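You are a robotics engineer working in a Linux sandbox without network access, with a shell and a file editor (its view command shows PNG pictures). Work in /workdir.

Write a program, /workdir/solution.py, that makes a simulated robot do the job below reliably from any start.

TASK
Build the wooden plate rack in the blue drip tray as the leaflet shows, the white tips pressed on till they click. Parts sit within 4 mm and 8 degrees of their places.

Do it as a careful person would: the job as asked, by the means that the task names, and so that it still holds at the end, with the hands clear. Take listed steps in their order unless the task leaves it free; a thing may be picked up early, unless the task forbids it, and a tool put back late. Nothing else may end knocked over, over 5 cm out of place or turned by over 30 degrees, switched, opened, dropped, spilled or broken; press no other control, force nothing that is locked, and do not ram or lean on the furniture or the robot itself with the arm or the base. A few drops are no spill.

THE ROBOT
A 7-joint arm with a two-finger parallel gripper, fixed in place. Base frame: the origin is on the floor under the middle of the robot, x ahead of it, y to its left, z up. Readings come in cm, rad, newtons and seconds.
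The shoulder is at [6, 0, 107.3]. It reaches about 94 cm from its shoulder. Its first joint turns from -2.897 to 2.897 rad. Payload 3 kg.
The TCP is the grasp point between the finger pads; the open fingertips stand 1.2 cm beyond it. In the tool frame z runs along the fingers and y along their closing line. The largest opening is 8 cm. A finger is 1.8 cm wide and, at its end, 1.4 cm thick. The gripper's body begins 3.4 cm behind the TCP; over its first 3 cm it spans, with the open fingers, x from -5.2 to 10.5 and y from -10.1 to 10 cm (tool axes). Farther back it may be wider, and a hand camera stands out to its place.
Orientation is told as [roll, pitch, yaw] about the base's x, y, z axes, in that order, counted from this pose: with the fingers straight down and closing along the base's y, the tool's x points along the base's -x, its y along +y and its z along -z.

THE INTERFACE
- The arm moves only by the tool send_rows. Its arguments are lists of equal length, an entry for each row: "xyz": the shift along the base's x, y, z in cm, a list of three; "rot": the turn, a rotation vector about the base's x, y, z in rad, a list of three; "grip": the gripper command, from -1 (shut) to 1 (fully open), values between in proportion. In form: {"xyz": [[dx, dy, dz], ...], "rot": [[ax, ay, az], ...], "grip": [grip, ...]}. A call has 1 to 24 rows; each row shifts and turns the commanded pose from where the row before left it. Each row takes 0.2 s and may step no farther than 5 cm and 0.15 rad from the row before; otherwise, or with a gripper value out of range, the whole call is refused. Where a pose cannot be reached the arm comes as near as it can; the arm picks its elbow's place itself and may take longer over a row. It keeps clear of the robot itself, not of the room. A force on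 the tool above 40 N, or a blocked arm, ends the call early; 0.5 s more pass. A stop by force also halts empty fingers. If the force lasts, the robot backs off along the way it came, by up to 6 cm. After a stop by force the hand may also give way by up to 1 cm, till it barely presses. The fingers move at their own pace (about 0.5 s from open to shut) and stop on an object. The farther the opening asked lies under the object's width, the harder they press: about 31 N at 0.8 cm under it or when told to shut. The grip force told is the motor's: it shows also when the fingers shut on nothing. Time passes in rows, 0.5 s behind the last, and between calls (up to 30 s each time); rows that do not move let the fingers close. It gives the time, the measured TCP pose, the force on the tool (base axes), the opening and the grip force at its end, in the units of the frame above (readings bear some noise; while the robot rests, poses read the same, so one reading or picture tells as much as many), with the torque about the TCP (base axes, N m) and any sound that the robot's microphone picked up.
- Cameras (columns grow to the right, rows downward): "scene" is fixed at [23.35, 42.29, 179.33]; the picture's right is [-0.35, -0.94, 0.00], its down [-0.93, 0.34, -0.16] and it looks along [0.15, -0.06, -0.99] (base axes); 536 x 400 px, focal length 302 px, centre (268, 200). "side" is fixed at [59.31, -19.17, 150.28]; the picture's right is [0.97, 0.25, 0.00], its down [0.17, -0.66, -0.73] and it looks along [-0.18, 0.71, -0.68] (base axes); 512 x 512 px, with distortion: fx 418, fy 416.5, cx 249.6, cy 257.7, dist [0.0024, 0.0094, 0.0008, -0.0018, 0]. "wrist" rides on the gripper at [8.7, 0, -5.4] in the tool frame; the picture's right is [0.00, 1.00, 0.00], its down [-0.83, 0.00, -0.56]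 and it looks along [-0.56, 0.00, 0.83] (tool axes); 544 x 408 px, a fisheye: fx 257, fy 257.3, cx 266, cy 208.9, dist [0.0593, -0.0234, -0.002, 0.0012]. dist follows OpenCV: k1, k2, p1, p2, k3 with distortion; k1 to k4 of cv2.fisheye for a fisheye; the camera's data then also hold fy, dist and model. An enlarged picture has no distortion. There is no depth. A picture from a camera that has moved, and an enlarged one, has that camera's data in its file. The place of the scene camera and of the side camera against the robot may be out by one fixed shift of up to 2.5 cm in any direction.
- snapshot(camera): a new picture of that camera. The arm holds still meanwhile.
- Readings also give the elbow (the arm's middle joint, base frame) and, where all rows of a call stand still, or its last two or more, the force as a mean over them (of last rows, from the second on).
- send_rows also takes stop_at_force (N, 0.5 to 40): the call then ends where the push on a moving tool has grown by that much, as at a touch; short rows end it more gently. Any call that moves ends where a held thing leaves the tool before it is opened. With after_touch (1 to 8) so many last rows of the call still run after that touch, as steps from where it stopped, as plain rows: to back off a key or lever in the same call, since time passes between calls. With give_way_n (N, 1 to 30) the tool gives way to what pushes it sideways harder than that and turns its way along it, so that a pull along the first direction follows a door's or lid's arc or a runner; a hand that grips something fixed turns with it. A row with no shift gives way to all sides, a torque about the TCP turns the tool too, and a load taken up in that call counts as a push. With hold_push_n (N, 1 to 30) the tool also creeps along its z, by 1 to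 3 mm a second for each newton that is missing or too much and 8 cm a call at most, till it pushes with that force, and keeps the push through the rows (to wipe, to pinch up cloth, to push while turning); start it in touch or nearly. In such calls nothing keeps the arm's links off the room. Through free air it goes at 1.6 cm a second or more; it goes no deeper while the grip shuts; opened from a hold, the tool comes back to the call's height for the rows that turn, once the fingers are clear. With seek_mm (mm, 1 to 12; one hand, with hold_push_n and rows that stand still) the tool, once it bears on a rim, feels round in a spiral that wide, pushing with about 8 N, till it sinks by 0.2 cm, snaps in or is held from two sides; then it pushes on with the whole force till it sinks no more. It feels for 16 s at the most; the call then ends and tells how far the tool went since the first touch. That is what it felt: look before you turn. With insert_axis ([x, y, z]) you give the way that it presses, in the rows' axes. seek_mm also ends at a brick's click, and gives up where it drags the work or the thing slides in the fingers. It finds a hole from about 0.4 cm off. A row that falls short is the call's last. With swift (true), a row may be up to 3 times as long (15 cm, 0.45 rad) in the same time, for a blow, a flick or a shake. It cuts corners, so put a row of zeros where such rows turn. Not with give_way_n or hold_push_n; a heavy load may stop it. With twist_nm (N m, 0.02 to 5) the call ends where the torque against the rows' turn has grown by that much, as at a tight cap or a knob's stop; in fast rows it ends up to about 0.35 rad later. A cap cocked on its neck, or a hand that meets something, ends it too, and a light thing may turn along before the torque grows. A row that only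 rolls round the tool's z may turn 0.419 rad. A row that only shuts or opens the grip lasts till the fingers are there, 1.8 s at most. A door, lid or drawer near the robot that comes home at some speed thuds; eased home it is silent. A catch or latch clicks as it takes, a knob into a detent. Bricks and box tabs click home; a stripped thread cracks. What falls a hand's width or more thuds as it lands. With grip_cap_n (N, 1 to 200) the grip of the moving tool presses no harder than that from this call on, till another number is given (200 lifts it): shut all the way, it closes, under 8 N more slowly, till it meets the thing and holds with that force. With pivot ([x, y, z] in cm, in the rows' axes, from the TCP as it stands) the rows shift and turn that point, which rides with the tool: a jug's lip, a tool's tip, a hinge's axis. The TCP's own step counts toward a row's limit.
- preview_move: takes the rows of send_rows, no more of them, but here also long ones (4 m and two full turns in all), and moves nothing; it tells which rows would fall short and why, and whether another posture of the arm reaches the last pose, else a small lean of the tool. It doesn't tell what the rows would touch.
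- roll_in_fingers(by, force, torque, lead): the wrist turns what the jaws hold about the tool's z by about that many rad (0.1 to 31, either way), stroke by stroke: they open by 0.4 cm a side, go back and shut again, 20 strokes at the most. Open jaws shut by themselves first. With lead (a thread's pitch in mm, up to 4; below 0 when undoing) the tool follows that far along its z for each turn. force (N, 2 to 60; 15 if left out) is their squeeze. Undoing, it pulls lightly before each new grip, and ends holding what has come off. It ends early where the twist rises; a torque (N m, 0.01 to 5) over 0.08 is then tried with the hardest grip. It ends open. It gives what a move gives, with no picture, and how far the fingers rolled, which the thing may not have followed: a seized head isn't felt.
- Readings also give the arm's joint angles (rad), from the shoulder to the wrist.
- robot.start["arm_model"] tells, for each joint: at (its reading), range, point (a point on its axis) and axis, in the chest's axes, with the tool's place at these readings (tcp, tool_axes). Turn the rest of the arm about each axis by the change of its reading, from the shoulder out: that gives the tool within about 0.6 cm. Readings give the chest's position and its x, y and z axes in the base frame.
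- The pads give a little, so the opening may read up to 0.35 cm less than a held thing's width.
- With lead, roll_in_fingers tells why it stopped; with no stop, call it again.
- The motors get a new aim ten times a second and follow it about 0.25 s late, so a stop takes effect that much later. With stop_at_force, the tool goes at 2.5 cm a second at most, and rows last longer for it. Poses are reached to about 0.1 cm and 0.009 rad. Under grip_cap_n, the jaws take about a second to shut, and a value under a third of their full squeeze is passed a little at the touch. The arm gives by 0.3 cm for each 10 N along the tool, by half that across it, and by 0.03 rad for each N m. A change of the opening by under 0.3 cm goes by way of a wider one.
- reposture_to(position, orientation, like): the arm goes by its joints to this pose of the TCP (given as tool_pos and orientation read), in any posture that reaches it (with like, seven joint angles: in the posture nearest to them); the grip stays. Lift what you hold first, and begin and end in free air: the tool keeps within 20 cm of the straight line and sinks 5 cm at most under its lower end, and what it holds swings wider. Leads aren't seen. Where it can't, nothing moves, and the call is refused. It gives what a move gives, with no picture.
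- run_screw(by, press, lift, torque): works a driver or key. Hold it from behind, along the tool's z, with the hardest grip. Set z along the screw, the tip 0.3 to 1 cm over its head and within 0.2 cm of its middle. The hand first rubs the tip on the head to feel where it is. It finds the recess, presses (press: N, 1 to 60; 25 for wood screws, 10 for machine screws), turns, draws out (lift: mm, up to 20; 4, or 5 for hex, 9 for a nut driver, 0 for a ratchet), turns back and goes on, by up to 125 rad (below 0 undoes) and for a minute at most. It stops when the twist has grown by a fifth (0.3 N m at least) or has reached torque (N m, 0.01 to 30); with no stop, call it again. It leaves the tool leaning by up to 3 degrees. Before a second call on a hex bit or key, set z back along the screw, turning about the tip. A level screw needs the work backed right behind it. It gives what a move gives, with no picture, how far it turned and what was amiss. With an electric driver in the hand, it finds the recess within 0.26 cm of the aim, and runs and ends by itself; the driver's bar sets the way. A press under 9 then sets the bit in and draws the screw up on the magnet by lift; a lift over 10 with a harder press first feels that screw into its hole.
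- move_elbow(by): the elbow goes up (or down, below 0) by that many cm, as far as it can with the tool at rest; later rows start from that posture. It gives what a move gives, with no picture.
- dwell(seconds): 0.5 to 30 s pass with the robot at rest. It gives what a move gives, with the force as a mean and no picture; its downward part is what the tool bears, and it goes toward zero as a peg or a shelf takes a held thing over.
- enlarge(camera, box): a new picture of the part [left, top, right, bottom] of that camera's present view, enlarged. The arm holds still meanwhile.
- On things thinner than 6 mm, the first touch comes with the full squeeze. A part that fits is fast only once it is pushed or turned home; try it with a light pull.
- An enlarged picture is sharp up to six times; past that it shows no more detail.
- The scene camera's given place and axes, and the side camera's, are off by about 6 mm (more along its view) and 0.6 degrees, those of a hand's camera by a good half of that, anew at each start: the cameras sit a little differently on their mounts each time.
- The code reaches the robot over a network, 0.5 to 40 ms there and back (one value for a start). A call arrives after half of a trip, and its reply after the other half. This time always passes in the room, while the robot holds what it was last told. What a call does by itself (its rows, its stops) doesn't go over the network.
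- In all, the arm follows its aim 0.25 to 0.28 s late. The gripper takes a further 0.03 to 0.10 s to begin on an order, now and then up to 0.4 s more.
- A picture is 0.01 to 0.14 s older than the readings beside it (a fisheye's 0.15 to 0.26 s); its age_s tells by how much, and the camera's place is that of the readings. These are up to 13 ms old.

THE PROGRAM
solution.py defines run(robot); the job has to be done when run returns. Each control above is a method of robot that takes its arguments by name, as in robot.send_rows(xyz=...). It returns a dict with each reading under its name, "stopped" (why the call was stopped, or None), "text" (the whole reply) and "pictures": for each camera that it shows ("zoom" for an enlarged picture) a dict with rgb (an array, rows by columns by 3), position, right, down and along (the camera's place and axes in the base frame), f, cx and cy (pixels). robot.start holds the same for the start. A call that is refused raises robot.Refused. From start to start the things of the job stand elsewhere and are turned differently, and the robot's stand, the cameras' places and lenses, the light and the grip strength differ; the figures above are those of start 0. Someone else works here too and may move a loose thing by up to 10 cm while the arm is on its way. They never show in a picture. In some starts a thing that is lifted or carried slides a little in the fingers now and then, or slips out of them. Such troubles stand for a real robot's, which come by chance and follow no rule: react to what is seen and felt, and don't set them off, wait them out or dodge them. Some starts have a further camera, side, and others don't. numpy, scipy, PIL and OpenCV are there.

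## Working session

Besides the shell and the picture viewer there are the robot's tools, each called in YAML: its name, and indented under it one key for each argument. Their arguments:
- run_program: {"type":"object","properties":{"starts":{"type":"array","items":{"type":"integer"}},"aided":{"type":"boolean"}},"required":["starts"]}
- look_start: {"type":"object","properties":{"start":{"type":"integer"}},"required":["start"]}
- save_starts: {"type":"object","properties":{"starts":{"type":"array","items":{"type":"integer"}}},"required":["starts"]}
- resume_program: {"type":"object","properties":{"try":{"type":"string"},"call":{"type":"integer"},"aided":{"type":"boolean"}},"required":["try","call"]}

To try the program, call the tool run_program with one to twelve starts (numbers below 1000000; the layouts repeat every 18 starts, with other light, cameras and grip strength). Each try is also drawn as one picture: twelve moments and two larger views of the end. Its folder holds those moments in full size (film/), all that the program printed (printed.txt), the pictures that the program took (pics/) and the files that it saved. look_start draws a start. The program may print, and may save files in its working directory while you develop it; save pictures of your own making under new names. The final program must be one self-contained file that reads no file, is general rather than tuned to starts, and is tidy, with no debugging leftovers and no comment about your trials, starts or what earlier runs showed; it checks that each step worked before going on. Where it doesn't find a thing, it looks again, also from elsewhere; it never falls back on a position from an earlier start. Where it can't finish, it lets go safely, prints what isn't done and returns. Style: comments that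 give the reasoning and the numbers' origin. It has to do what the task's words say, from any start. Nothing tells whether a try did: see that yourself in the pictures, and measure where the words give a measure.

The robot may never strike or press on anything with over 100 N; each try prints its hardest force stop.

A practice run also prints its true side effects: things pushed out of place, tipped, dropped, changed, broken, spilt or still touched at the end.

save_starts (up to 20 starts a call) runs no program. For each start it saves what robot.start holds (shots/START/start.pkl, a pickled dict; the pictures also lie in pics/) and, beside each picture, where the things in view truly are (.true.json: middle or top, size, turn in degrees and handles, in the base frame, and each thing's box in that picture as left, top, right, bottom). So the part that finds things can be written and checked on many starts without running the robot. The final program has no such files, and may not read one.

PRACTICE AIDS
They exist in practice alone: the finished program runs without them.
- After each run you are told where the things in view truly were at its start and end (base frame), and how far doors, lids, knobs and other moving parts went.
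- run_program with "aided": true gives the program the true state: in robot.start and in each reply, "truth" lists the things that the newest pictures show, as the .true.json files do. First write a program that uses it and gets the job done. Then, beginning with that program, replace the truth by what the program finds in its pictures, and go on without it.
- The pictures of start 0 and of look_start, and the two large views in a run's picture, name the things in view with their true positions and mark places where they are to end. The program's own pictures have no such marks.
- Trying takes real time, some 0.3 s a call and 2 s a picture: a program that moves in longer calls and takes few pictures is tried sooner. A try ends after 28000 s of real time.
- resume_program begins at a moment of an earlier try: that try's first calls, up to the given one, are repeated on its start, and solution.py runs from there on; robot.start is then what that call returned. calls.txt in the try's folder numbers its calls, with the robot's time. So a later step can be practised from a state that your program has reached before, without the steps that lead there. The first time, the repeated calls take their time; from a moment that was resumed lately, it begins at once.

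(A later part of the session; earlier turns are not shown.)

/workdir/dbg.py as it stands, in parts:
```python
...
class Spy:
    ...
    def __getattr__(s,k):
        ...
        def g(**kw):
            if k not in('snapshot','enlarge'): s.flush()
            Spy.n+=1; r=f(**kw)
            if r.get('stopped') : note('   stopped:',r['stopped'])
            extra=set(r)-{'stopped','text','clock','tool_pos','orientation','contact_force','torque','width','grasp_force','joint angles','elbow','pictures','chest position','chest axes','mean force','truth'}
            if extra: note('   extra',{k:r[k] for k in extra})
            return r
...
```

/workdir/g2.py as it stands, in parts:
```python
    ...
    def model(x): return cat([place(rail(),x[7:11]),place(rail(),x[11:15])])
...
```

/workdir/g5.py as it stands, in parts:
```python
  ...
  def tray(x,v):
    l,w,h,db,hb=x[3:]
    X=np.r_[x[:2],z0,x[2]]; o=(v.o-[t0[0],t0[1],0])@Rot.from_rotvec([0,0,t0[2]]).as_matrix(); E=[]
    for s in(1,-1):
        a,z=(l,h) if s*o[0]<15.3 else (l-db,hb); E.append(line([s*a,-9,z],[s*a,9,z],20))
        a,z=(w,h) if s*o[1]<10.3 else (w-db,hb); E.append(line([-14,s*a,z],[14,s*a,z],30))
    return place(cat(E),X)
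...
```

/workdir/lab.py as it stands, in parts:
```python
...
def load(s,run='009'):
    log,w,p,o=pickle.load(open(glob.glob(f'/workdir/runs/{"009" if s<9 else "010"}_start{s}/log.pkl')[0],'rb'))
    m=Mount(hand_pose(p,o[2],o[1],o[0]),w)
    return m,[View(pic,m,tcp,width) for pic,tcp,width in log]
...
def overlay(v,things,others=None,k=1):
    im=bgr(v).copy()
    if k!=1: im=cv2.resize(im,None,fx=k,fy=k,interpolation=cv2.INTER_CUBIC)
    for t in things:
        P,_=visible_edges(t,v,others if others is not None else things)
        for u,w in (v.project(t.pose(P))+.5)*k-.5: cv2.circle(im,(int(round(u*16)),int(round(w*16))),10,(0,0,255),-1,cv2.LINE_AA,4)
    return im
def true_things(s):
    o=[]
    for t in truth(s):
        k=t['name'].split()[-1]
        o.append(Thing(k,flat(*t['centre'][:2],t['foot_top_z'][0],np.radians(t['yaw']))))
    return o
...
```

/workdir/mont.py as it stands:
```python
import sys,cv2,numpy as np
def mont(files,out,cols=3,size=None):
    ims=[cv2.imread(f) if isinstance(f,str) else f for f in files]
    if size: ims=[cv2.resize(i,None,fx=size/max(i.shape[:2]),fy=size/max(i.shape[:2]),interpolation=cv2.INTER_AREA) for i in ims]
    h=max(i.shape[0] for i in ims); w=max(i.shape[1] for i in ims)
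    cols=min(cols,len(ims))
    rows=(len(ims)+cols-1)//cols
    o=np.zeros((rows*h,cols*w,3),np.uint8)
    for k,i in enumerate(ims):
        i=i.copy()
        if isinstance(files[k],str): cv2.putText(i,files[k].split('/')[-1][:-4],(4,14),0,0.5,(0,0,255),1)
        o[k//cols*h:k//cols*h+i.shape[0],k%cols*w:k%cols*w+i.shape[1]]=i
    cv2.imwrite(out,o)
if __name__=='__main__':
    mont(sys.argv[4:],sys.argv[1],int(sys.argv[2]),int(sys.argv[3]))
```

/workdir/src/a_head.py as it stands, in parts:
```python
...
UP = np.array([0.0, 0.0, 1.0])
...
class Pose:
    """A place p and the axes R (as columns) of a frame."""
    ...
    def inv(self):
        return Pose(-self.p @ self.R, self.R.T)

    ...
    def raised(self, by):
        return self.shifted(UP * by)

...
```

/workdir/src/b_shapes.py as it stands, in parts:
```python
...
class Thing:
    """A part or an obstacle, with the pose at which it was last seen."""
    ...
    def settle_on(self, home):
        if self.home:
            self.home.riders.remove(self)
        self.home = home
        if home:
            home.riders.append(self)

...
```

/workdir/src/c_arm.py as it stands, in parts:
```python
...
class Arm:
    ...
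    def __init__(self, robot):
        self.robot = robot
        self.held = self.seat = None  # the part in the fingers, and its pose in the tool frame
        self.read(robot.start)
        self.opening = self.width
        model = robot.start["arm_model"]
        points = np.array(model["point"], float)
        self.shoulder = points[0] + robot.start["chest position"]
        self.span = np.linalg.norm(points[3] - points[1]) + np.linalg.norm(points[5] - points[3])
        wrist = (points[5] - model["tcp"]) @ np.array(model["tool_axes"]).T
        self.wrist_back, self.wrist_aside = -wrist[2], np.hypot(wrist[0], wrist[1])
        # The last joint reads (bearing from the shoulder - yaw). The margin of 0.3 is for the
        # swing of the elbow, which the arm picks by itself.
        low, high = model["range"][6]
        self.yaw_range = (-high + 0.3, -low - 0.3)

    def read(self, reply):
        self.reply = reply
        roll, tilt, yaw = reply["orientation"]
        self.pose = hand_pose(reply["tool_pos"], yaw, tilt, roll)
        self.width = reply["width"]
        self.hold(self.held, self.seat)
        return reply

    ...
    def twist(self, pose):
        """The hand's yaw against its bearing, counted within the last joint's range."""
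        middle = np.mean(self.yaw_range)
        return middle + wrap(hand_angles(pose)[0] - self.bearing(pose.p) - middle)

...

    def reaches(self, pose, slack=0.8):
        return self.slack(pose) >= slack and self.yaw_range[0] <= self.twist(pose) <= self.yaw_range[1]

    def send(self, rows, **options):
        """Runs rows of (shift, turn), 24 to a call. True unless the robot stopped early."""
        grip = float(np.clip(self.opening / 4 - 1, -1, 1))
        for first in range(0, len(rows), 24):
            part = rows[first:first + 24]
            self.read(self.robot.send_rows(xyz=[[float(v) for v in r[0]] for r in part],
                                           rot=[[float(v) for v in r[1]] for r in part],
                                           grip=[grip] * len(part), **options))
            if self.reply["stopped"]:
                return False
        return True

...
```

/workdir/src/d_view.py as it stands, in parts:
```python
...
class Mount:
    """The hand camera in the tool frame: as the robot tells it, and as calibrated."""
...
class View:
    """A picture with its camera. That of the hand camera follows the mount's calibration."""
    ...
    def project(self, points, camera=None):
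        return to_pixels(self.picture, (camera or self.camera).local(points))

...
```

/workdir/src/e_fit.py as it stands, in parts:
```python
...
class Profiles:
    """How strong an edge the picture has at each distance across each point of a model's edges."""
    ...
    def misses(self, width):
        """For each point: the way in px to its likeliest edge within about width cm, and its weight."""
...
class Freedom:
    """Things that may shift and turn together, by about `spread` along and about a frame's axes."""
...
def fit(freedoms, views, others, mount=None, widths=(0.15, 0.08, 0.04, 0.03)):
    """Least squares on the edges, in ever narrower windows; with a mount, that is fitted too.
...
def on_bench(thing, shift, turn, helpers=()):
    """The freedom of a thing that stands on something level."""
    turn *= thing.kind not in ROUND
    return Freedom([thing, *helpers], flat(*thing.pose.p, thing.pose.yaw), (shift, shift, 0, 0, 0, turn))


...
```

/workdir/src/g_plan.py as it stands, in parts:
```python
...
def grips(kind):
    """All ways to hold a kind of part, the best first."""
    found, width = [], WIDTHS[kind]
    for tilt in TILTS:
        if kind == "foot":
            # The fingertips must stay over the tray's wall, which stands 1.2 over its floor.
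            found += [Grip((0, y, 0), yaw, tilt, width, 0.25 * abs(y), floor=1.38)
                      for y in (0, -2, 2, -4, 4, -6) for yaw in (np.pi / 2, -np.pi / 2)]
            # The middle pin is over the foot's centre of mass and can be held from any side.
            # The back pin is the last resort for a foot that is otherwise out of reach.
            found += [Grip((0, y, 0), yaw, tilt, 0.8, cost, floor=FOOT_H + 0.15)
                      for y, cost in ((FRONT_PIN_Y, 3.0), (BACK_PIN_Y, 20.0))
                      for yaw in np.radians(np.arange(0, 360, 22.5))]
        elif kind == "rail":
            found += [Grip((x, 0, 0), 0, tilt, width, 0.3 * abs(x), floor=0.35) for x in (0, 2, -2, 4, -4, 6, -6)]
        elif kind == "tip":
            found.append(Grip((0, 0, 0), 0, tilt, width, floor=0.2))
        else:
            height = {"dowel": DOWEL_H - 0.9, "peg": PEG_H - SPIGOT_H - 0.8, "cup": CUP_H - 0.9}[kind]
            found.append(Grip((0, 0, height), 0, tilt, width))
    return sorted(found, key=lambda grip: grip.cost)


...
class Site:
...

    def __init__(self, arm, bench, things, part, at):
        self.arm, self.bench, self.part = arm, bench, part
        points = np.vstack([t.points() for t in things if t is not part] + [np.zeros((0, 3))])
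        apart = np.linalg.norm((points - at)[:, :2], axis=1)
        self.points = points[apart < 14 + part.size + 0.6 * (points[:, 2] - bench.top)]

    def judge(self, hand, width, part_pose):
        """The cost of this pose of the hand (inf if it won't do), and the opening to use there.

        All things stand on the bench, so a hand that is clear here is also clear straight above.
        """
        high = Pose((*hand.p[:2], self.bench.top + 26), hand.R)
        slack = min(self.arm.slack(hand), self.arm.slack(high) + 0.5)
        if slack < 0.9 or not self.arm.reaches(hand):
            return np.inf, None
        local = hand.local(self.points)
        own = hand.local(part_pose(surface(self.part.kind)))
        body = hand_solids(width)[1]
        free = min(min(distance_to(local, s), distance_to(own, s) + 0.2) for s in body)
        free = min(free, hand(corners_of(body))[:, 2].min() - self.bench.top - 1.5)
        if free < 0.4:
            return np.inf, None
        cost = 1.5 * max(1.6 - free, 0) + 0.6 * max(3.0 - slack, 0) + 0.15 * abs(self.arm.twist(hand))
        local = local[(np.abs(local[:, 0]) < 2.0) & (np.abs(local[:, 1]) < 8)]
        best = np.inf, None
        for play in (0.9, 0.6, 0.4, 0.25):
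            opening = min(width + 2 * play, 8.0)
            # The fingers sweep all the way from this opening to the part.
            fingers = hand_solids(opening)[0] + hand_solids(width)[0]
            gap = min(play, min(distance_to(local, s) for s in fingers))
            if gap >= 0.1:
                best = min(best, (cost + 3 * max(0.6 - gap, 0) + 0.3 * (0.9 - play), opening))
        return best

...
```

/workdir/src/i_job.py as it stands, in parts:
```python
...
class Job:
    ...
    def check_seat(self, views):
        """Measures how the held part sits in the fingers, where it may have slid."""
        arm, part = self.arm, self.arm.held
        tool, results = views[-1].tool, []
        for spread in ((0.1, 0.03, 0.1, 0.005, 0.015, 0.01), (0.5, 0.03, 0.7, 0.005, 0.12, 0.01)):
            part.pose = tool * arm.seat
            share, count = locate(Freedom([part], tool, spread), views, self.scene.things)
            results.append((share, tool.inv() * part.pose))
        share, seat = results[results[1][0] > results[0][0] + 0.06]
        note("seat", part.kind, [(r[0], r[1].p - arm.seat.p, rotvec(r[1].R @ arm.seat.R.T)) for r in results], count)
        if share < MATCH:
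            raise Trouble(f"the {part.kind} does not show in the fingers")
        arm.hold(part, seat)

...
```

```bash
cd /workdir && python3 - <<'E'
p='src/g_plan.py'; s=open(p).read()
s=s.replace("floor=1.38","floor=1.42")
s=s.replace('''    def __init__(self, arm, bench, things, part, at):
        self.arm, self.bench, self.part = arm, bench, part
''','''    def __init__(self, arm, bench, things, part, at):
        self.arm, self.bench, self.part = arm, bench, part
        # A plan keeps 0.25 in reserve, for a grip that comes out a little off.
        self.reserve = 0.0 if part is arm.held else 0.25
''')
s=s.replace("if slack < 0.9 or not self.arm.reaches(hand):","if slack < 0.4 + 2 * self.reserve or not self.arm.can_twist(hand, 0.1 + self.reserve / 2):")
s=s.replace("if free < 0.4:","if free < 0.15 + self.reserve:").replace("if gap >= 0.1:","if gap >= self.reserve - 0.15:")
open(p,'w').write(s)
p='src/c_arm.py'; s=open(p).read()
a=s.index("    def reaches("); b=s.index("    def send(")
s=s[:a]+'''    def can_twist(self, pose, margin):
        return self.yaw_range[0] + margin <= self.twist(pose) <= self.yaw_range[1] - margin

'''+s[b:]
s=s.replace('''        # The last joint reads (bearing from the shoulder - yaw). The margin of 0.3 is for the
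        # swing of the elbow, which the arm picks by itself.
        low, high = model["range"][6]
        self.yaw_range = (-high + 0.3, -low - 0.3)''','''        low, high = model["range"][6]  # the last joint reads (bearing from the shoulder - yaw)
        self.yaw_range = (-high, -low)''')
open(p,'w').write(s)
p='src/i_job.py'; s=open(p).read()
s=s.replace("results[results[1][0] > results[0][0] + 0.06]","results[int(results[1][0] > results[0][0] + 0.06)]")
open(p,'w').write(s)
s=open('dbg.py').read()
s=s.replace("            if extra: note","            extra={x for x in extra if not x.startswith('joints allow')} if k not in('snapshot','enlarge') else 0\n            if extra: note")
open('dbg.py','w').write(s)
E
cat src/*.py dbg.py > solution.py
```

```text
(no output)
```

run_program:
  starts: [15,13]

```text
start 15: the program ran to its end; ended at 271 s after 161 calls; force stops 0; side effects: prack dowel5 is still touched; picture: runs/012_start15/film.png
truly, at the start (base frame, cm): blue drip tray middle [44.8, 52.2, 74.8], turned -48.0 degrees; rack foot middle [22.6, 60.1, 76.0], turned -38.0 degrees; rack rail middle [36.3, 28.3, 75.0], turned -43.0 degrees; pale dowel middle [11.1, 67.2, 78.8], turned -54.0 degrees; pale dowel middle [14.0, 63.1, 78.8], turned -54.0 degrees; pale dowel middle [15.1, 70.1, 78.8], turned -54.0 degrees; pale dowel middle [18.1, 66.1, 78.8], turned -54.0 degrees; pale dowel middle [19.2, 73.1, 78.8], turned -54.0 degrees; dark peg middle [22.1, 69.0, 80.5], turned -54.0 degrees; rack foot middle [58.2, 37.5, 76.0], turned -40.0 degrees; rack rail middle [32.3, 39.9, 75.0], turned -41.0 degrees; pale dowel middle [55.7, 26.6, 78.8], turned -61.0 degrees; pale dowel middle [58.2, 22.2, 78.8], turned -61.0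 degrees; pale dowel middle [60.1, 29.0, 78.8], turned -61.0 degrees; pale dowel middle [62.5, 24.6, 78.8], turned -61.0 degrees; pale dowel middle [64.5, 31.4, 78.8], turned -61.0 degrees
truly, at the end (base frame, cm): blue drip tray middle [44.8, 52.2, 74.8], turned -48.0 degrees; rack foot middle [36.4, 61.3, 76.4], turned -48.0 degrees; rack rail middle [50.3, 57.0, 77.8], turned 132.0 degrees; pale dowel middle [11.1, 67.1, 78.8], turned -54.0 degrees; pale dowel middle [47.3, 60.4, 81.3], turned -62.0 degrees; pale dowel middle [15.1, 70.1, 78.8], turned -54.0 degrees; pale dowel middle [18.1, 66.1, 78.8], turned -54.0 degrees; pale dowel middle [44.2, 63.7, 81.3], turned -93.0 degrees; dark peg middle [22.1, 69.0, 80.5], turned -54.0 degrees; rack foot middle [53.2, 42.8, 76.4], turned -48.0 degrees; rack rail middle [45.1, 52.4, 77.8], turned -48.0 degrees; pale dowel middle [50.3, 56.9, 82.8], turned -17.0 degrees; pale dowel middle [58.2, 22.2, 78.8], turned -61.0 degrees; pale dowel middle [60.1, 29.0, 78.8], turned -61.0 degrees; pale dowel middle [62.5, 24.6, 78.8], turned -61.0 degrees; pale dowel middle [64.5, 31.4, 78.8], turned -61.0 degrees
Traceback (most recent call last):
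  File "solution.py", line 1374, in put
    raise Trouble(f"the {part.kind} did not go in")
<run_path>.Trouble: the dowel did not go in

done 6 real 465 cpu 38

start 13: the program ran to its end; ended at 309 s after 185 calls; force stops 0; side effects: prack dowel9 is still touched; picture: runs/012_start13/film.png
truly, at the start (base frame, cm): blue drip tray middle [53.5, 46.0, 74.8], turned -45.0 degrees; rack foot middle [39.1, 62.7, 76.0], turned -43.0 degrees; rack rail middle [26.4, 43.1, 75.0], turned 137.0 degrees; pale dowel middle [19.8, 57.6, 78.8], turned -38.0 degrees; pale dowel middle [23.7, 54.5, 78.8], turned -38.0 degrees; pale dowel middle [22.9, 61.6, 78.8], turned -38.0 degrees; pale dowel middle [26.8, 58.4, 78.8], turned -38.0 degrees; pale dowel middle [26.0, 65.5, 78.8], turned -38.0 degrees; dark peg middle [30.0, 62.4, 80.5], turned -38.0 degrees; rack foot middle [70.3, 32.9, 76.0], turned -35.0 degrees; rack rail middle [40.1, 39.0, 75.0], turned -45.0 degrees; pale dowel middle [70.0, 22.2, 78.8], turned -39.0 degrees; pale dowel middle [73.9, 19.1, 78.8], turned -39.0 degrees; pale dowel middle [73.2, 26.1, 78.8], turned -39.0 degrees; pale dowel middle [77.1, 22.9, 78.8], turned -39.0 degrees; pale dowel middle [76.4, 30.0, 78.8], turned -39.0 degrees
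truly, at the end (base frame, cm): blue drip tray middle [53.5, 46.0, 74.8], turned -45.0 degrees; rack foot middle [44.5, 54.7, 76.4], turned -44.0 degrees; rack rail middle [58.6, 51.3, 77.8], turned -44.0 degrees; pale dowel middle [19.8, 57.6, 78.8], turned -38.0 degrees; pale dowel middle [52.2, 57.6, 81.3], turned -59.0 degrees; pale dowel middle [22.9, 61.6, 78.8], turned -38.0 degrees; pale dowel middle [26.9, 58.5, 78.8], turned -38.0 degrees; pale dowel middle [55.4, 54.4, 81.3], turned -75.0 degrees; dark peg middle [30.0, 62.4, 80.5], turned -38.0 degrees; rack foot middle [62.4, 37.3, 76.4], turned -45.0 degrees; rack rail middle [53.7, 46.3, 77.8], turned 136.0 degrees; pale dowel middle [58.6, 51.3, 81.3], turned -15.0 degrees; pale dowel middle [73.9, 19.1, 78.8], turned -39.0 degrees; pale dowel middle [73.2, 26.1, 78.8], turned -39.0 degrees; pale dowel middle [77.1, 22.9, 78.8], turned -39.0 degrees; pale dowel middle [61.7, 48.1, 82.8], turned -134.0 degrees
Traceback (most recent call last):
  File "solution.py", line 1374, in put
    raise Trouble(f"the {part.kind} did not go in")
<run_path>.Trouble: the dowel did not go in

done 7 real 544 cpu 40
```

```bash
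cd /workdir && grep -v '^joint angles\|^elbow\|^chest\|^the joints\|^joints\|^clock\|^tool_pos\|^orientation\|^torque\|^width\|^grasp_f' runs/012_start13/notes.txt | cut -c1-230 | head -150
```

```text
 20 ===== left foot 54.40
 22 sight foot 0.66 199.00
 22 pick foot [0.000 0.000 2.62] [1.57 0.000 0.000] 3.80 9.05 -0.27
 30 grip 1.92 35.20 (0.40 0.40 -0.30) [-0.053 0.017 -0.006]
 32 seat foot ((0.91 [-0.012 0.031 0.001] [-0.000 -0.001 0.000]) (0.91 [-0.013 0.031 0.002] [-0.000 -0.001 0.000])) 133.00
 32 host tray (0.45 298.00) [-0.11 -0.032 0.000] 0.00
 34 seat foot ((0.90 [0.005 0.003 -0.009] [-0.000 0.001 -0.000]) (0.90 [0.005 0.003 -0.009] [-0.000 0.001 -0.000])) 133.00
 34 host tray (0.51 236.00) [0.011 0.029 0.000] -0.00
 37 mouth [0.015 -0.018 0.022] [0.004 -0.001 -0.002] (0.20 0.10 -0.20)
 38    stopped: stopped in row 11: the force on the tool changed by as much as was asked; the commanded pose now lies on the row's line, as far along as the tool got
 38    extra {'stopped in row 11': "the force on the tool changed by as much as was asked; the commanded pose now lies on the row's line, as far along as the tool got"}
 38 down [0.022 -0.043 0.008] clock: 82.4
contact_force: [-0.4, -1.3, 0.7]
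stopped in row 11: the force on the tool changed by as much as was asked; the commanded pose now lies on the row's line, as far along as the tool got
 42 after (0.57 199.00) [0.084 -0.034 0.073] 0.00
 42 ===== right foot 86.50
 44 sight foot 0.80 251.00
 44 pick foot [0.000 0.50 3.94] [0.000 -0.25 0.000] 2.60 9.40 -1.09
 52 grip 0.70 34.90 (-0.80 -0.30 0.70) [-0.024 0.043 -0.016]
 54 seat foot ((0.79 [0.010 0.015 -0.006] [-0.000 -0.002 -0.001]) (0.79 [0.009 0.014 -0.007] [-0.000 -0.002 -0.001])) 215.00
 54 host tray (0.70 83.00) [-0.086 0.050 0.000] 0.00
 56 seat foot ((0.79 [-0.000 0.007 0.017] [-0.001 0.004 -0.001]) (0.79 [0.002 0.007 0.016] [-0.001 0.005 -0.001])) 215.00
 56 host tray (0.74 87.00) [0.080 0.034 0.000] 0.00
 58 mouth [0.023 0.010 0.089] [-0.000 -0.004 0.000] (0.30 1.10 -1.30)
 59    stopped: stopped in row 11: the force on the tool changed by as much as was asked; the commanded pose now lies on the row's line, as far along as the tool got
 59    extra {'stopped in row 11': "the force on the tool changed by as much as was asked; the commanded pose now lies on the row's line, as far along as the tool got"}
 59 down [0.067 0.027 -0.002] clock: 112.6
contact_force: [-0.4, -0.1, 0.3]
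stopped in row 11: the force on the tool changed by as much as was asked; the commanded pose now lies on the row's line, as far along as the tool got
 63 after (0.79 251.00) [0.022 0.049 0.025] -0.00
 63 ===== front rail 116.70
 66 sight rail 0.78 280.00
 66 pick rail [0.000 0.000 1.55] [0.000 0.000 0.000] 4.00 27.57 1.50
 71 grip 2.18 35.10 (-0.80 0.40 0.80) [-0.000 0.045 0.004]
 74 seat rail ((0.82 [-0.033 0.032 0.004] [0.000 0.001 -0.002]) (0.82 [-0.035 0.032 0.004] [0.000 0.001 -0.002])) 148.00
 74 host foot (0.74 139.00) [0.021 0.033 0.000] -0.00
 74 host foot (0.67 110.00) [0.009 -0.042 0.000] -0.00
 76 seat rail ((0.83 [0.000 0.003 -0.003] [-0.000 0.000 -0.000]) (0.76 [-0.013 0.002 -0.044] [-0.000 -0.008 -0.000])) 149.00
 76 host foot (0.82 89.00) [-0.035 0.004 0.000] 0.00
 76 host foot (0.71 17.00) [-0.015 -0.000 0.000] 0.00
 81 mouth [0.012 -0.068 0.001] [0.000 0.002 -0.007] (-0.60 0.50 -1.20)
 82    stopped: stopped in row 13: the force on the tool changed by as much as was asked; the commanded pose now lies on the row's line, as far along as the tool got
 82    extra {'stopped in row 13': "the force on the tool changed by as much as was asked; the commanded pose now lies on the row's line, as far along as the tool got"}
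 82 down [-0.056 0.010 -0.011] clock: 149.6
contact_force: [0.0, -0.3, 0.8]
stopped in row 13: the force on the tool changed by as much as was asked; the commanded pose now lies on the row's line, as far along as the tool got
 86 after (0.64 269.00) [-0.004 -0.078 0.007] -0.00
 86 ===== back rail 153.70
 89 sight rail 0.77 280.00
 89 pick rail [0.000 0.000 1.55] [0.000 0.000 0.000] 4.00 31.53 1.27
 94 grip 2.19 35.40 (-0.50 0.00 0.30) [-0.004 -0.002 0.044]
 97 seat rail ((0.82 [-0.008 0.028 0.002] [0.000 0.001 0.004]) (0.76 [-0.027 0.029 -0.050] [0.000 -0.010 0.004])) 148.00
 97 host foot (0.76 94.00) [0.012 -0.019 0.000] 0.00
 97 host foot (0.71 79.00) [-0.037 -0.038 0.000] 0.00
 99 seat rail ((0.81 [0.001 0.002 0.000] [-0.000 0.000 0.000]) (0.81 [0.001 0.002 0.000] [-0.000 0.000 0.000])) 148.00
 99 host foot (0.81 15.00) [-0.027 -0.000 0.000] 0.00
 99 host foot (0.60 68.00) [0.009 -0.004 0.000] 0.00
103 mouth [-0.018 -0.004 0.002] [-0.000 0.000 0.004] (0.40 0.50 -1.10)
104    stopped: stopped in row 13: the force on the tool changed by as much as was asked; the commanded pose now lies on the row's line, as far along as the tool got
104    extra {'stopped in row 13': "the force on the tool changed by as much as was asked; the commanded pose now lies on the row's line, as far along as the tool got"}
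104 down [-0.039 0.064 -0.022] clock: 184.6
contact_force: [0.2, -0.7, 0.2]
stopped in row 13: the force on the tool changed by as much as was asked; the commanded pose now lies on the row's line, as far along as the tool got
108 after (0.60 270.00) [-0.008 0.016 -0.006] -0.01
108 ===== dowel 1 of the back rail 188.70
110 sight dowel 0.68 64.00
110 pick dowel [0.000 0.000 7.60] [0.000 0.000 0.000] 2.80 23.28 -0.10
114 grip 0.90 34.80 (-0.30 -0.30 -0.90) [0.069 0.011 0.084]
116 seat dowel ((0.74 [-0.12 0.031 0.021] [-0.001 -0.009 -0.000]) (0.83 [-0.24 0.038 0.21] [-0.002 0.027 -0.000])) 58.00
116 host rail (0.85 370.00) [0.011 -0.089 0.000] 0.00
118 seat dowel ((0.94 [0.10 0.007 -0.13] [0.001 0.013 -0.001]) (0.94 [0.11 0.007 -0.13] [0.001 0.011 -0.001])) 62.00
118 host rail (0.95 167.00) [-0.047 0.013 0.000] -0.00
123 mouth [0.044 -0.001 0.055] [0.001 0.005 0.000] (0.30 -0.30 0.10)
124    stopped: stopped in row 15: the force on the tool changed by as much as was asked; the commanded pose now lies on the row's line, as far along as the tool got
124    extra {'stopped in row 15': "the force on the tool changed by as much as was asked; the commanded pose now lies on the row's line, as far along as the tool got"}
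124 down [0.002 0.019 -0.26] clock: 217.2
contact_force: [-0.7, 0.3, 1.0]
stopped in row 15: the force on the tool changed by as much as was asked; the commanded pose now lies on the row's line, as far along as the tool got
128 after (0.77 66.00) [-0.013 0.016 -0.37] -0.00
128 ===== dowel 2 of the back rail 221.00
130 sight dowel 0.68 64.00
130 pick dowel [0.000 0.000 7.60] [0.000 0.000 0.000] 2.80 12.17 0.67
134 grip 0.89 35.00 (0.00 0.20 -0.30) [0.018 -0.022 -0.046]
136 seat dowel ((0.77 [-0.098 0.009 0.027] [-0.000 -0.006 -0.000]) (0.86 [-0.21 0.014 0.22] [0.000 0.030 -0.000])) 60.00
136 host rail (0.78 341.00) [0.035 -0.036 0.000] 0.00
138 seat dowel ((0.96 [0.039 0.013 -0.022] [0.001 0.002 -0.001]) (0.98 [0.075 0.013 -0.084] [0.001 -0.010 -0.001])) 60.00
138 host rail (0.94 181.00) [-0.025 -0.021 0.000] 0.00
143 mouth [0.018 -0.10 -0.014] [0.002 0.002 -0.001] (0.10 -0.60 0.40)
144 down [-0.025 0.036 -0.38] clock: 247.9
contact_force: [0.4, 0.3, 5.0]
148 after (0.71 64.00) [-0.048 0.005 -0.37] 0.00
148 ===== dowel 3 of the back rail 251.60
150 sight dowel 0.46 64.00
150 pick dowel [0.000 0.000 7.60] [0.000 0.000 0.000] 2.80 12.83 0.03
156 grip 0.92 34.70 (-0.90 -0.10 0.60) [0.002 0.033 -0.076]
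158 seat dowel ((0.69 [-0.11 -0.006 0.008] [0.001 -0.012 -0.000]) (0.76 [-0.008 -0.005 -0.19] [0.001 -0.048 -0.000])) 63.00
158 host rail (0.81 316.00) [0.056 -0.071 0.000] 0.01
160 seat dowel ((0.85 [0.036 0.020 -0.002] [-0.001 0.008 0.000]) (0.93 [-0.083 0.025 0.20] [-0.001 0.044 0.000])) 63.00
160 host rail (0.94 139.00) [-0.051 0.005 0.000] 0.00
165 mouth [-0.071 0.033 -0.067] [-0.004 -0.005 0.001] (-0.80 -0.10 0.70)
166    stopped: stopped in row 14: the force on the tool changed by as much as was asked; the commanded pose now lies on the row's line, as far along as the tool got
166    extra {'stopped in row 14': "the force on the tool changed by as much as was asked; the commanded pose now lies on the row's line, as far along as the tool got"}
166 down [0.067 0.004 -0.20] clock: 280.2
contact_force: [0.1, -0.1, 0.1]
stopped in row 14: the force on the tool changed by as much as was asked; the commanded pose now lies on the row's line, as far along as the tool got
170 after (0.67 66.00) [0.024 0.047 -0.19] 0.00
170 ===== dowel 4 of the back rail 284.00
172 sight dowel 0.60 64.00
172 pick dowel [0.000 0.000 7.60] [0.000 0.000 0.000] 2.80 4.13 1.53
178 grip 0.92 34.60 (0.10 -0.60 0.00) [-0.052 -0.064 0.034]
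180 seat dowel ((0.78 [-0.13 0.008 0.030] [-0.000 -0.009 0.000]) (0.88 [-0.25 0.012 0.23] [-0.001 0.029 0.000])) 61.00
180 host rail (0.76 293.00) [0.071 0.022 0.000] -0.01
182 seat dowel ((0.97 [0.052 0.010 -0.030] [0.000 0.003 -0.001]) (0.98 [0.081 0.010 -0.081] [0.000 -0.007 -0.001])) 61.00
182 host rail (0.92 183.00) [-0.055 0.016 0.000] 0.01
184 mouth [0.006 -0.023 0.055] [-0.003 0.001 0.002] (0.70 -1.10 -0.80)
185    stopped: stopped in row 8: the force on the tool changed by as much as was asked; the commanded pose now lies on the row's line, as far along as the tool got
185    extra {'stopped in row 8': "the force on the tool changed by as much as was asked; the commanded pose now lies on the row's line, as far along as the tool got"}
185 down [0.082 0.057 1.07] clock: 309.2
contact_force: [0.5, 0.2, 1.1]
stopped in row 8: the force on the tool changed by as much as was asked; the commanded pose now lies on the row's line, as far along as the tool got
Traceback (most recent call last):
  File "solution.py", line 1437, in build
    self.install(place)
    ~~~~~~~~~~~~^^^^^^^
  File "solution.py", line 1399, in install
    self.put(place)
    ~~~~~~~~^^^^^^^
  File "solution.py", line 1374, in put
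    raise Trouble(f"the {part.kind} did not go in")
<run_path>.Trouble: the dowel did not go in
```

```bash
cd /workdir && cat >> lab.py <<'E'
def recs(run):
    out={}
    for n,pic,p,op,(a,b,c,d),T,h in pickle.load(open(glob.glob(f'/workdir/runs/{run}/recs.pkl')[0],'rb')):
        m=Mount.__new__(Mount); m.told=Pose(a,b); m.true=Pose(c,d); m.doubt=.2
        K=[Thing(k,Pose(q,R)) for k,q,R,_ in T]
        for t,x in zip(K,T):
            if x[3]>=0: t.settle_on(K[x[3]])
        out[n]=(View(pic,m,p,op),K,K[h] if h>=0 else None)
    return out
E
cd runs/012_start13; python3 ../../mont.py ../../pics/m.png 3 544 o0180.jpg o0182.jpg pics/$(ls pics | grep zoom.png | tail -1) o0172.jpg o0034.jpg o0099.jpg
```

```text
(no output)
```

View /workdir/pics/m.png

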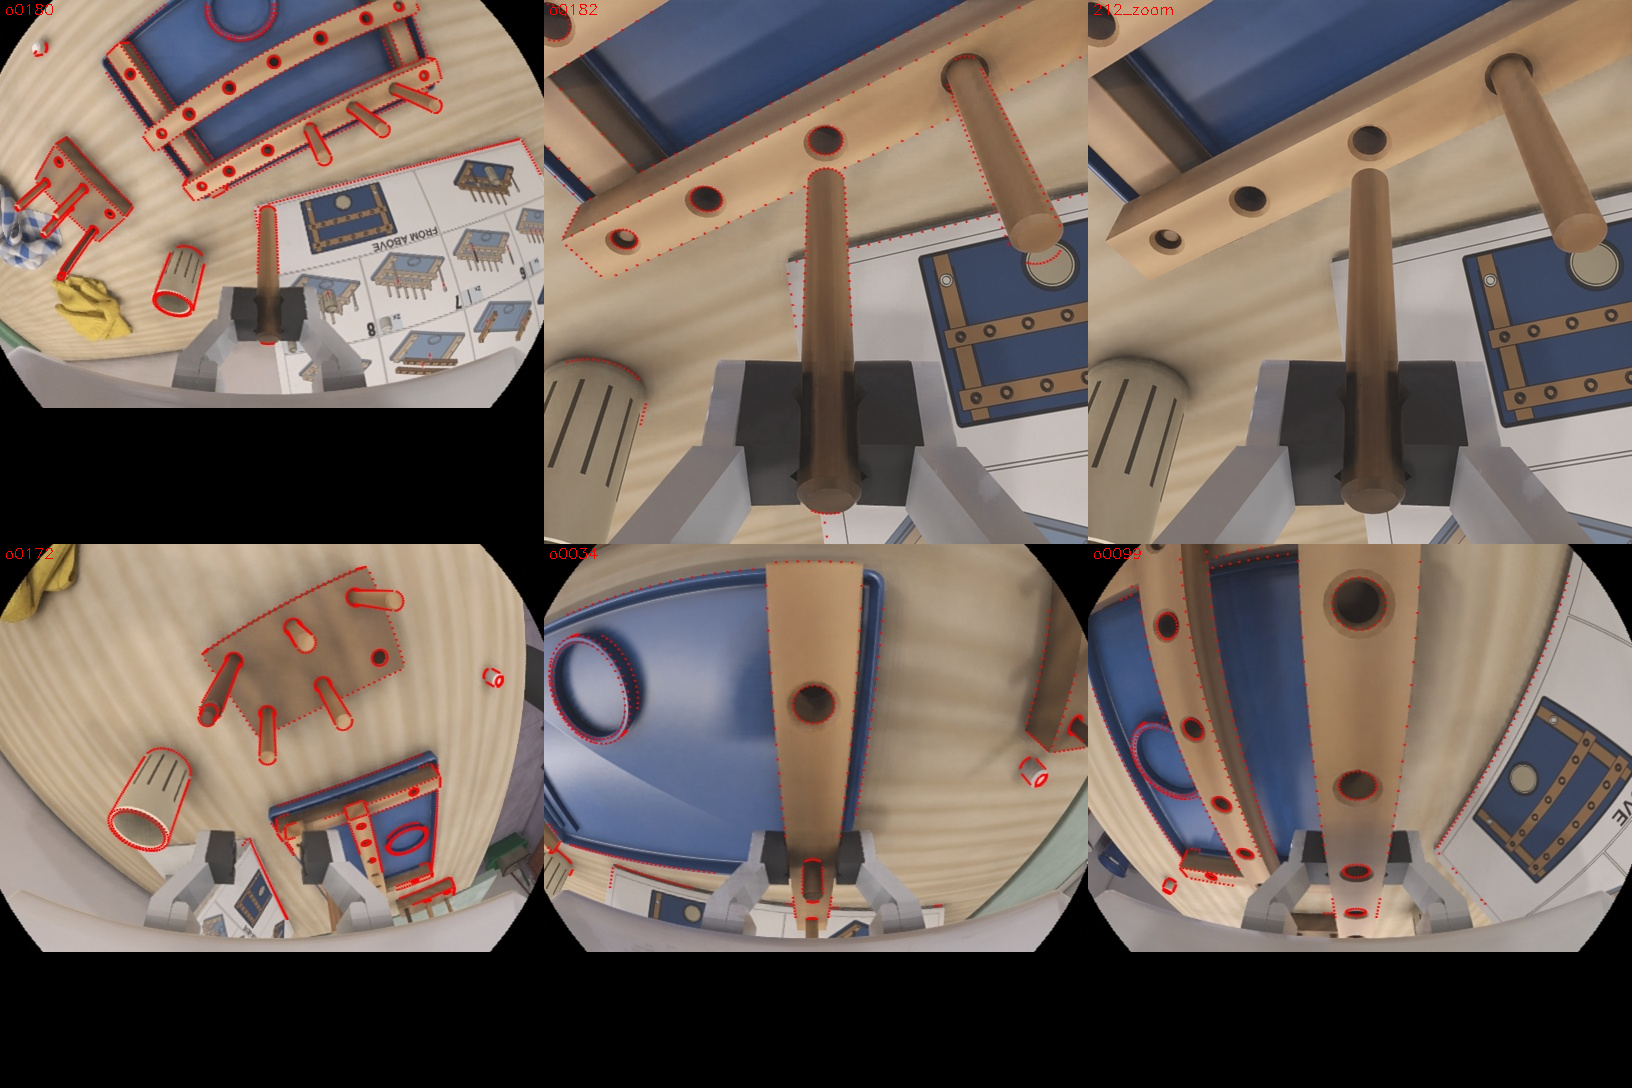

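```bash
cd /workdir && grep -v '^joint angles\|^elbow\|^chest\|^the joints\|^joints\|^clock\|^tool_pos\|^orientation\|^torque\|^width\|^grasp_f\|stopped\|^contact' runs/012_start15/notes.txt | cut -c1-200 | sed -n '/dowel 1/,$p' | head -34; python3 - <<'E'
from lab import *
ims=[]
for run,items in (('012_start13',((118,[.069,.011,.084]),(138,[.018,-.022,-.046]),(160,[.002,.033,-.076]),(182,[-.052,-.064,.034]))),):
    R=recs(run)
    for n,off in items:
        v,K,h=R[n]
        y=(v.tool.inv()*h.pose).p[1]
        h.pose=v.tool*Pose((-off[0],y,7.6-off[2]),np.diag([1,-1,-1]))
        e=Profiles(h,v,K,.3); miss,w=e.misses(.08)
        d=miss/e.scale; P=e.points
        out=(e.start+e.across-v.project(h.pose((0,0,4.25))))
        sgn=np.sign(((v.project(h.pose(P*[1.05,1.05,1]+np.where(P[:,2:]<.15,-.05,np.where(P[:,2:]>8.35,.05,0))*UP))-e.start)*e.across).sum(1))
        d=d*sgn
        fl=(P[:,2]>.15)&(P[:,2]<8.35)
        print(n,'flank L',d[fl&(P[:,1]>0)][::3],'R',d[fl&(P[:,1]<0)][::3]); print('    bottom',d[P[:,2]<.15],'top',d[P[:,2]>8.35])
        o=overlay(v,[h],K,3); u,w=(v.project(h.pose((0,0,0)))*3).astype(int); ims.append(o[w-150:w+150,u-150:u+150]); u,w=(v.project(h.pose((0,0,8.3)))*3).astype(int); ims.append(o[w-150:w+150,u-150:u+150])
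mont(ims,'pics/m.png',4)
E
```

```text
105 ===== dowel 1 of the back rail 183.30
107 sight dowel 0.61 64.00
107 pick dowel [0.000 0.000 7.60] [0.000 0.000 0.000] 2.80 6.44 0.28
111 grip 0.94 31.90 (-0.50 -0.30 -0.10) [0.022 -0.011 0.009]
113 seat dowel ((0.75 [-0.12 -0.046 0.025] [0.003 -0.010 0.000]) (0.75 [-0.18 -0.041 0.12] [0.002 0.006 -0.000])) 61.00
113 host rail (0.76 370.00) [0.057 -0.082 0.000] -0.01
115 seat dowel ((0.91 [0.013 0.037 -0.006] [-0.003 0.006 -0.000]) (0.96 [-0.065 0.043 0.14] [-0.003 0.034 -0.000])) 61.00
115 host rail (0.91 165.00) [-0.063 0.096 0.000] 0.01
119 mouth [-0.023 -0.018 0.069] [-0.001 -0.002 0.000] (0.80 0.30 0.30)
120 down [0.008 -0.060 -0.22] clock: 209.5
124 after (0.69 64.00) [0.029 0.033 -0.40] -0.00
124 ===== dowel 2 of the back rail 213.30
126 sight dowel 0.60 64.00
126 pick dowel [0.000 0.000 7.60] [0.000 0.000 0.000] 2.80 17.00 -0.03
131 grip 0.91 31.60 (-0.40 0.00 0.20) [-0.042 0.13 0.019]
133 seat dowel ((0.68 [-0.13 -0.030 0.029] [0.002 -0.010 -0.000]) (0.71 [-0.20 -0.028 0.14] [0.002 0.010 -0.000])) 61.00
133 host rail (0.67 340.00) [0.023 -0.073 0.000] 0.00
135 seat dowel ((0.90 [0.017 0.010 -0.007] [-0.000 0.005 -0.000]) (0.93 [-0.033 0.013 0.086] [0.000 0.023 -0.000])) 61.00
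135 host rail (0.93 179.00) [-0.015 0.018 0.000] 0.00
140 mouth [-0.005 0.002 -0.049] [-0.000 -0.004 -0.000] (0.80 1.30 -1.10)
141 down [0.010 0.006 -0.20] clock: 241.4
145 after (0.69 64.00) [-0.007 0.010 -0.33] -0.00
145 ===== dowel 3 of the back rail 245.10
147 sight dowel 0.62 64.00
147 pick dowel [0.000 0.000 7.60] [0.000 0.000 0.000] 2.80 24.19 0.01
153 grip 0.92 31.60 (-0.20 -0.20 0.70) [-0.049 -0.009 -0.031]
155 seat dowel ((0.60 [0.090 0.015 0.078] [-0.001 0.007 0.000]) (0.84 [-0.26 0.017 0.67] [-0.000 0.021 0.000])) 64.00
155 host rail (0.69 309.00) [0.020 -0.082 0.000] -0.00
157 seat dowel ((0.95 [0.053 0.001 -0.040] [0.001 0.003 -0.001]) (0.96 [0.092 -0.001 -0.11] [0.001 -0.009 -0.000])) 64.00
157 host rail (0.94 143.00) [-0.020 0.042 0.000] 0.00
160 mouth [-0.021 0.002 -0.005] [-0.000 -0.002 0.000] (0.50 0.00 0.60)
161 down [0.084 0.041 0.99] clock: 270.8
Traceback (most recent call last):
  File "solution.py", line 1437, in build
118 flank L [0.01  0.009 0.009 0.008 0.005 0.022 0.006] R [-0.033 -0.032 -0.032 -0.031 -0.033 -0.015 -0.029]
    bottom [-0.054 -0.06  -0.068  0.009 -0.062 -0.064 -0.06  -0.054  0.018 -0.039 -0.029 -0.014] top [0.025 0.049 0.033 0.026 0.025 0.025 0.024 0.022 0.019 0.016 0.011 0.004]
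138 flank L [-0.004 -0.006 -0.01  -0.01  -0.013 -0.014 -0.012] R [-0.016 -0.014 -0.011 -0.009 -0.008 -0.005 -0.   ]
    bottom [-0.029 -0.037 -0.04  -0.044 -0.046 -0.045 -0.045 -0.042 -0.041 -0.038 -0.028 -0.017] top [-0.005 -0.001  0.002  0.005  0.006  0.007  0.009  0.009]
160 flank L [-0.008 -0.011 -0.014 -0.017 -0.019 -0.007 -0.024] R [-0.015 -0.01  -0.009 -0.009  0.001 -0.002  0.002]
    bottom [-0.035 -0.046 -0.049 -0.053 -0.059 -0.067 -0.008 -0.009  0.028 -0.044 -0.035 -0.027] top [0.003 0.008 0.012 0.015 0.018 0.019 0.021 0.022 0.023]
182 flank L [-0.003 -0.004 -0.007 -0.011 -0.014 -0.014 -0.018] R [-0.02  -0.018 -0.016  0.002 -0.011 -0.007 -0.006]
    bottom [-0.034 -0.04  -0.045 -0.048 -0.05  -0.046 -0.045 -0.044 -0.039 -0.035 -0.026 -0.017] top [-0.001  0.005  0.009  0.012  0.014  0.016  0.017  0.017  0.018  0.018  0.017  0.015]
```

View /workdir/pics/m.png

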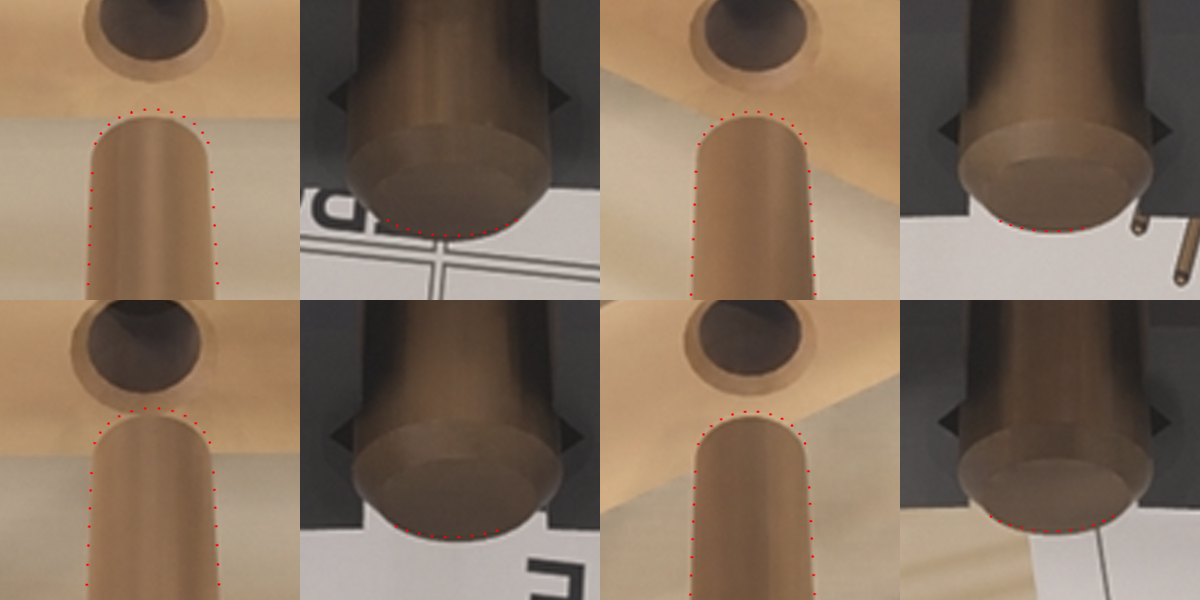

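```bash
cd /workdir && cat > solution.py <<'E'
import os
def run(robot):
    print(os.path.exists('/workdir/runs/012_start13/recs.pkl'), os.getcwd(), list(robot.start))
    print(robot.start['tool_pos'])
    r=robot.send_rows(xyz=[[0,0,0]]*3,rot=[[0,0,0]]*3,grip=[-1]*3,hold_push_n=10,seek_mm=3); print(r['text'])
    r=robot.send_rows(xyz=[[0,0,0]]*3,rot=[[0,0,0]]*3,grip=[-1]*3); print(r['tool_pos'],r['contact_force'])
E
```

```text
(no output)
```

resume_program:
  try: "012_start13"
  call: 185

```text
start 13: the program ran to its end; ended at 327 s after 2 calls; force stops 0; side effects: prack dowel9 is still touched; picture: runs/013_start13/film.png
truly, at the start (base frame, cm): blue drip tray middle [53.5, 46.0, 74.8], turned -45.0 degrees; rack foot middle [39.1, 62.7, 76.0], turned -43.0 degrees; rack rail middle [26.4, 43.1, 75.0], turned 137.0 degrees; pale dowel middle [19.8, 57.6, 78.8], turned -38.0 degrees; pale dowel middle [23.7, 54.5, 78.8], turned -38.0 degrees; pale dowel middle [22.9, 61.6, 78.8], turned -38.0 degrees; pale dowel middle [26.8, 58.4, 78.8], turned -38.0 degrees; pale dowel middle [26.0, 65.5, 78.8], turned -38.0 degrees; dark peg middle [30.0, 62.4, 80.5], turned -38.0 degrees; rack foot middle [70.3, 32.9, 76.0], turned -35.0 degrees; rack rail middle [40.1, 39.0, 75.0], turned -45.0 degrees; pale dowel middle [70.0, 22.2, 78.8], turned -39.0 degrees; pale dowel middle [73.9, 19.1, 78.8], turned -39.0 degrees; pale dowel middle [73.2, 26.1, 78.8], turned -39.0 degrees; pale dowel middle [77.1, 22.9, 78.8], turned -39.0 degrees; pale dowel middle [76.4, 30.0, 78.8], turned -39.0 degrees
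truly, at the end (base frame, cm): blue drip tray middle [53.5, 46.0, 74.8], turned -45.0 degrees; rack foot middle [44.4, 54.7, 76.4], turned -44.0 degrees; rack rail middle [58.6, 51.3, 77.8], turned -44.0 degrees; pale dowel middle [19.8, 57.6, 78.8], turned -38.0 degrees; pale dowel middle [52.2, 57.5, 81.3], turned -59.0 degrees; pale dowel middle [22.9, 61.6, 78.8], turned -38.0 degrees; pale dowel middle [26.8, 58.4, 78.8], turned -38.0 degrees; pale dowel middle [55.4, 54.4, 81.3], turned -75.0 degrees; dark peg middle [30.0, 62.4, 80.5], turned -38.0 degrees; rack foot middle [62.3, 37.3, 76.4], turned -45.0 degrees; rack rail middle [53.7, 46.3, 77.8], turned 136.0 degrees; pale dowel middle [58.6, 51.2, 81.3], turned -15.0 degrees; pale dowel middle [73.9, 19.1, 78.8], turned -39.0 degrees; pale dowel middle [73.2, 26.1, 78.8], turned -39.0 degrees; pale dowel middle [77.1, 22.9, 78.8], turned -39.0 degrees; pale dowel middle [61.9, 48.3, 81.3], turned -119.0 degrees
True /workdir/runs/013_start13 ['stopped', 'text', 'clock', 'tool_pos', 'orientation', 'contact_force', 'torque', 'width', 'grasp_force', 'joint angles', 'elbow', "joints allow a turn about the tool's z of", 'chest position', 'chest axes', 'stopped in row 15', 'pictures', 'arm_model']
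[61.61, 48.12, 86.54]
clock: 325.8
tool_pos: [61.77, 48.36, 86.25]
orientation: [0.0, -0.059, 0.283]
contact_force: [0.1, -0.4, 7.7]
mean force: [0.08, -0.33, 7.73]
torque: [-0.05, 0.04, 0.01]
width: 0.84
grasp_force: 35.7
joint angles: [0.595, 0.812, 0.161, 1.421, -0.183, 0.869, 0.536]
elbow: [28.75, 17.31, 123.22]
joints allow a turn about the tool's z of: [1.92, -4.538]
the tool went since the first touch: [0.09, 0.22, -0.29]
chest position: [-0.03, -0.0, 107.32]
chest axes: [[1.0, 0.0, 0.0002], [0.0, 1.0, 0.0001], [-0.0002, -0.0001, 1.0]]
[61.77, 48.36, 86.24] [0.5, -0.5, 8.9]
```

```bash
cd /workdir && python3 - <<'E'
from lab import *
for s in (0,1,2,4,5,9,12,13,14):
    m,V=load(s); T=true_things(s); tray=[t for t in T if t.kind=='tray'][0]
    fit([Freedom([tray],tray.pose,(1,1,1,0,0,.03))],V[:3]+V[3::2],[],m,(0.6,.4,.3,.15,.08))
    R=[t for t in T if t.kind=='rail']
    for t in R: t.pose=t.pose.raised(tray.pose.p[2]-74)
    fit([Freedom(R+[tray],tray.pose,(0,0,1,0,0,0))]+[on_bench(t,1,.05) for t in R+[tray]],V[4::2],T,m,(.2,.12,.08,.04,.03,.03))
    A=[];b=[]
    for v in V[3::2]:
        for t in R:
            e=Profiles(t,v,T,.3)
            if not len(e.points): continue
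            miss,w=e.misses(.1); d=(e.start-[v.picture['cx'],v.picture['cy']])/200
            A.append(np.c_[e.across,(e.across*d).sum(1)]*np.sqrt(w)[:,None]); b.append(miss*np.sqrt(w))
    print(s,np.linalg.lstsq(np.vstack(A),np.concatenate(b),rcond=None)[0],V[3].picture['cx'],V[3].picture['cy'],V[3].picture['rgb'].shape)
E
```

```text
0 [-0.145 -0.083  0.095] 266.0 208.9 (408, 544, 3)
1 [-0.095 -0.109  0.   ] 266.0 208.9 (408, 544, 3)
2 [-0.118 -0.117  0.084] 266.0 208.9 (408, 544, 3)
4 [-0.128 -0.079  0.076] 266.0 208.9 (408, 544, 3)
5 [-0.141 -0.107 -0.012] 266.0 208.9 (408, 544, 3)
9 [-0.105 -0.085  0.039] 266.0 208.9 (408, 544, 3)
12 [-0.164 -0.104  0.094] 266.0 208.9 (408, 544, 3)
13 [-0.114 -0.1    0.046] 266.0 208.9 (408, 544, 3)
14 [-0.112 -0.085  0.08 ] 266.0 208.9 (408, 544, 3)
```

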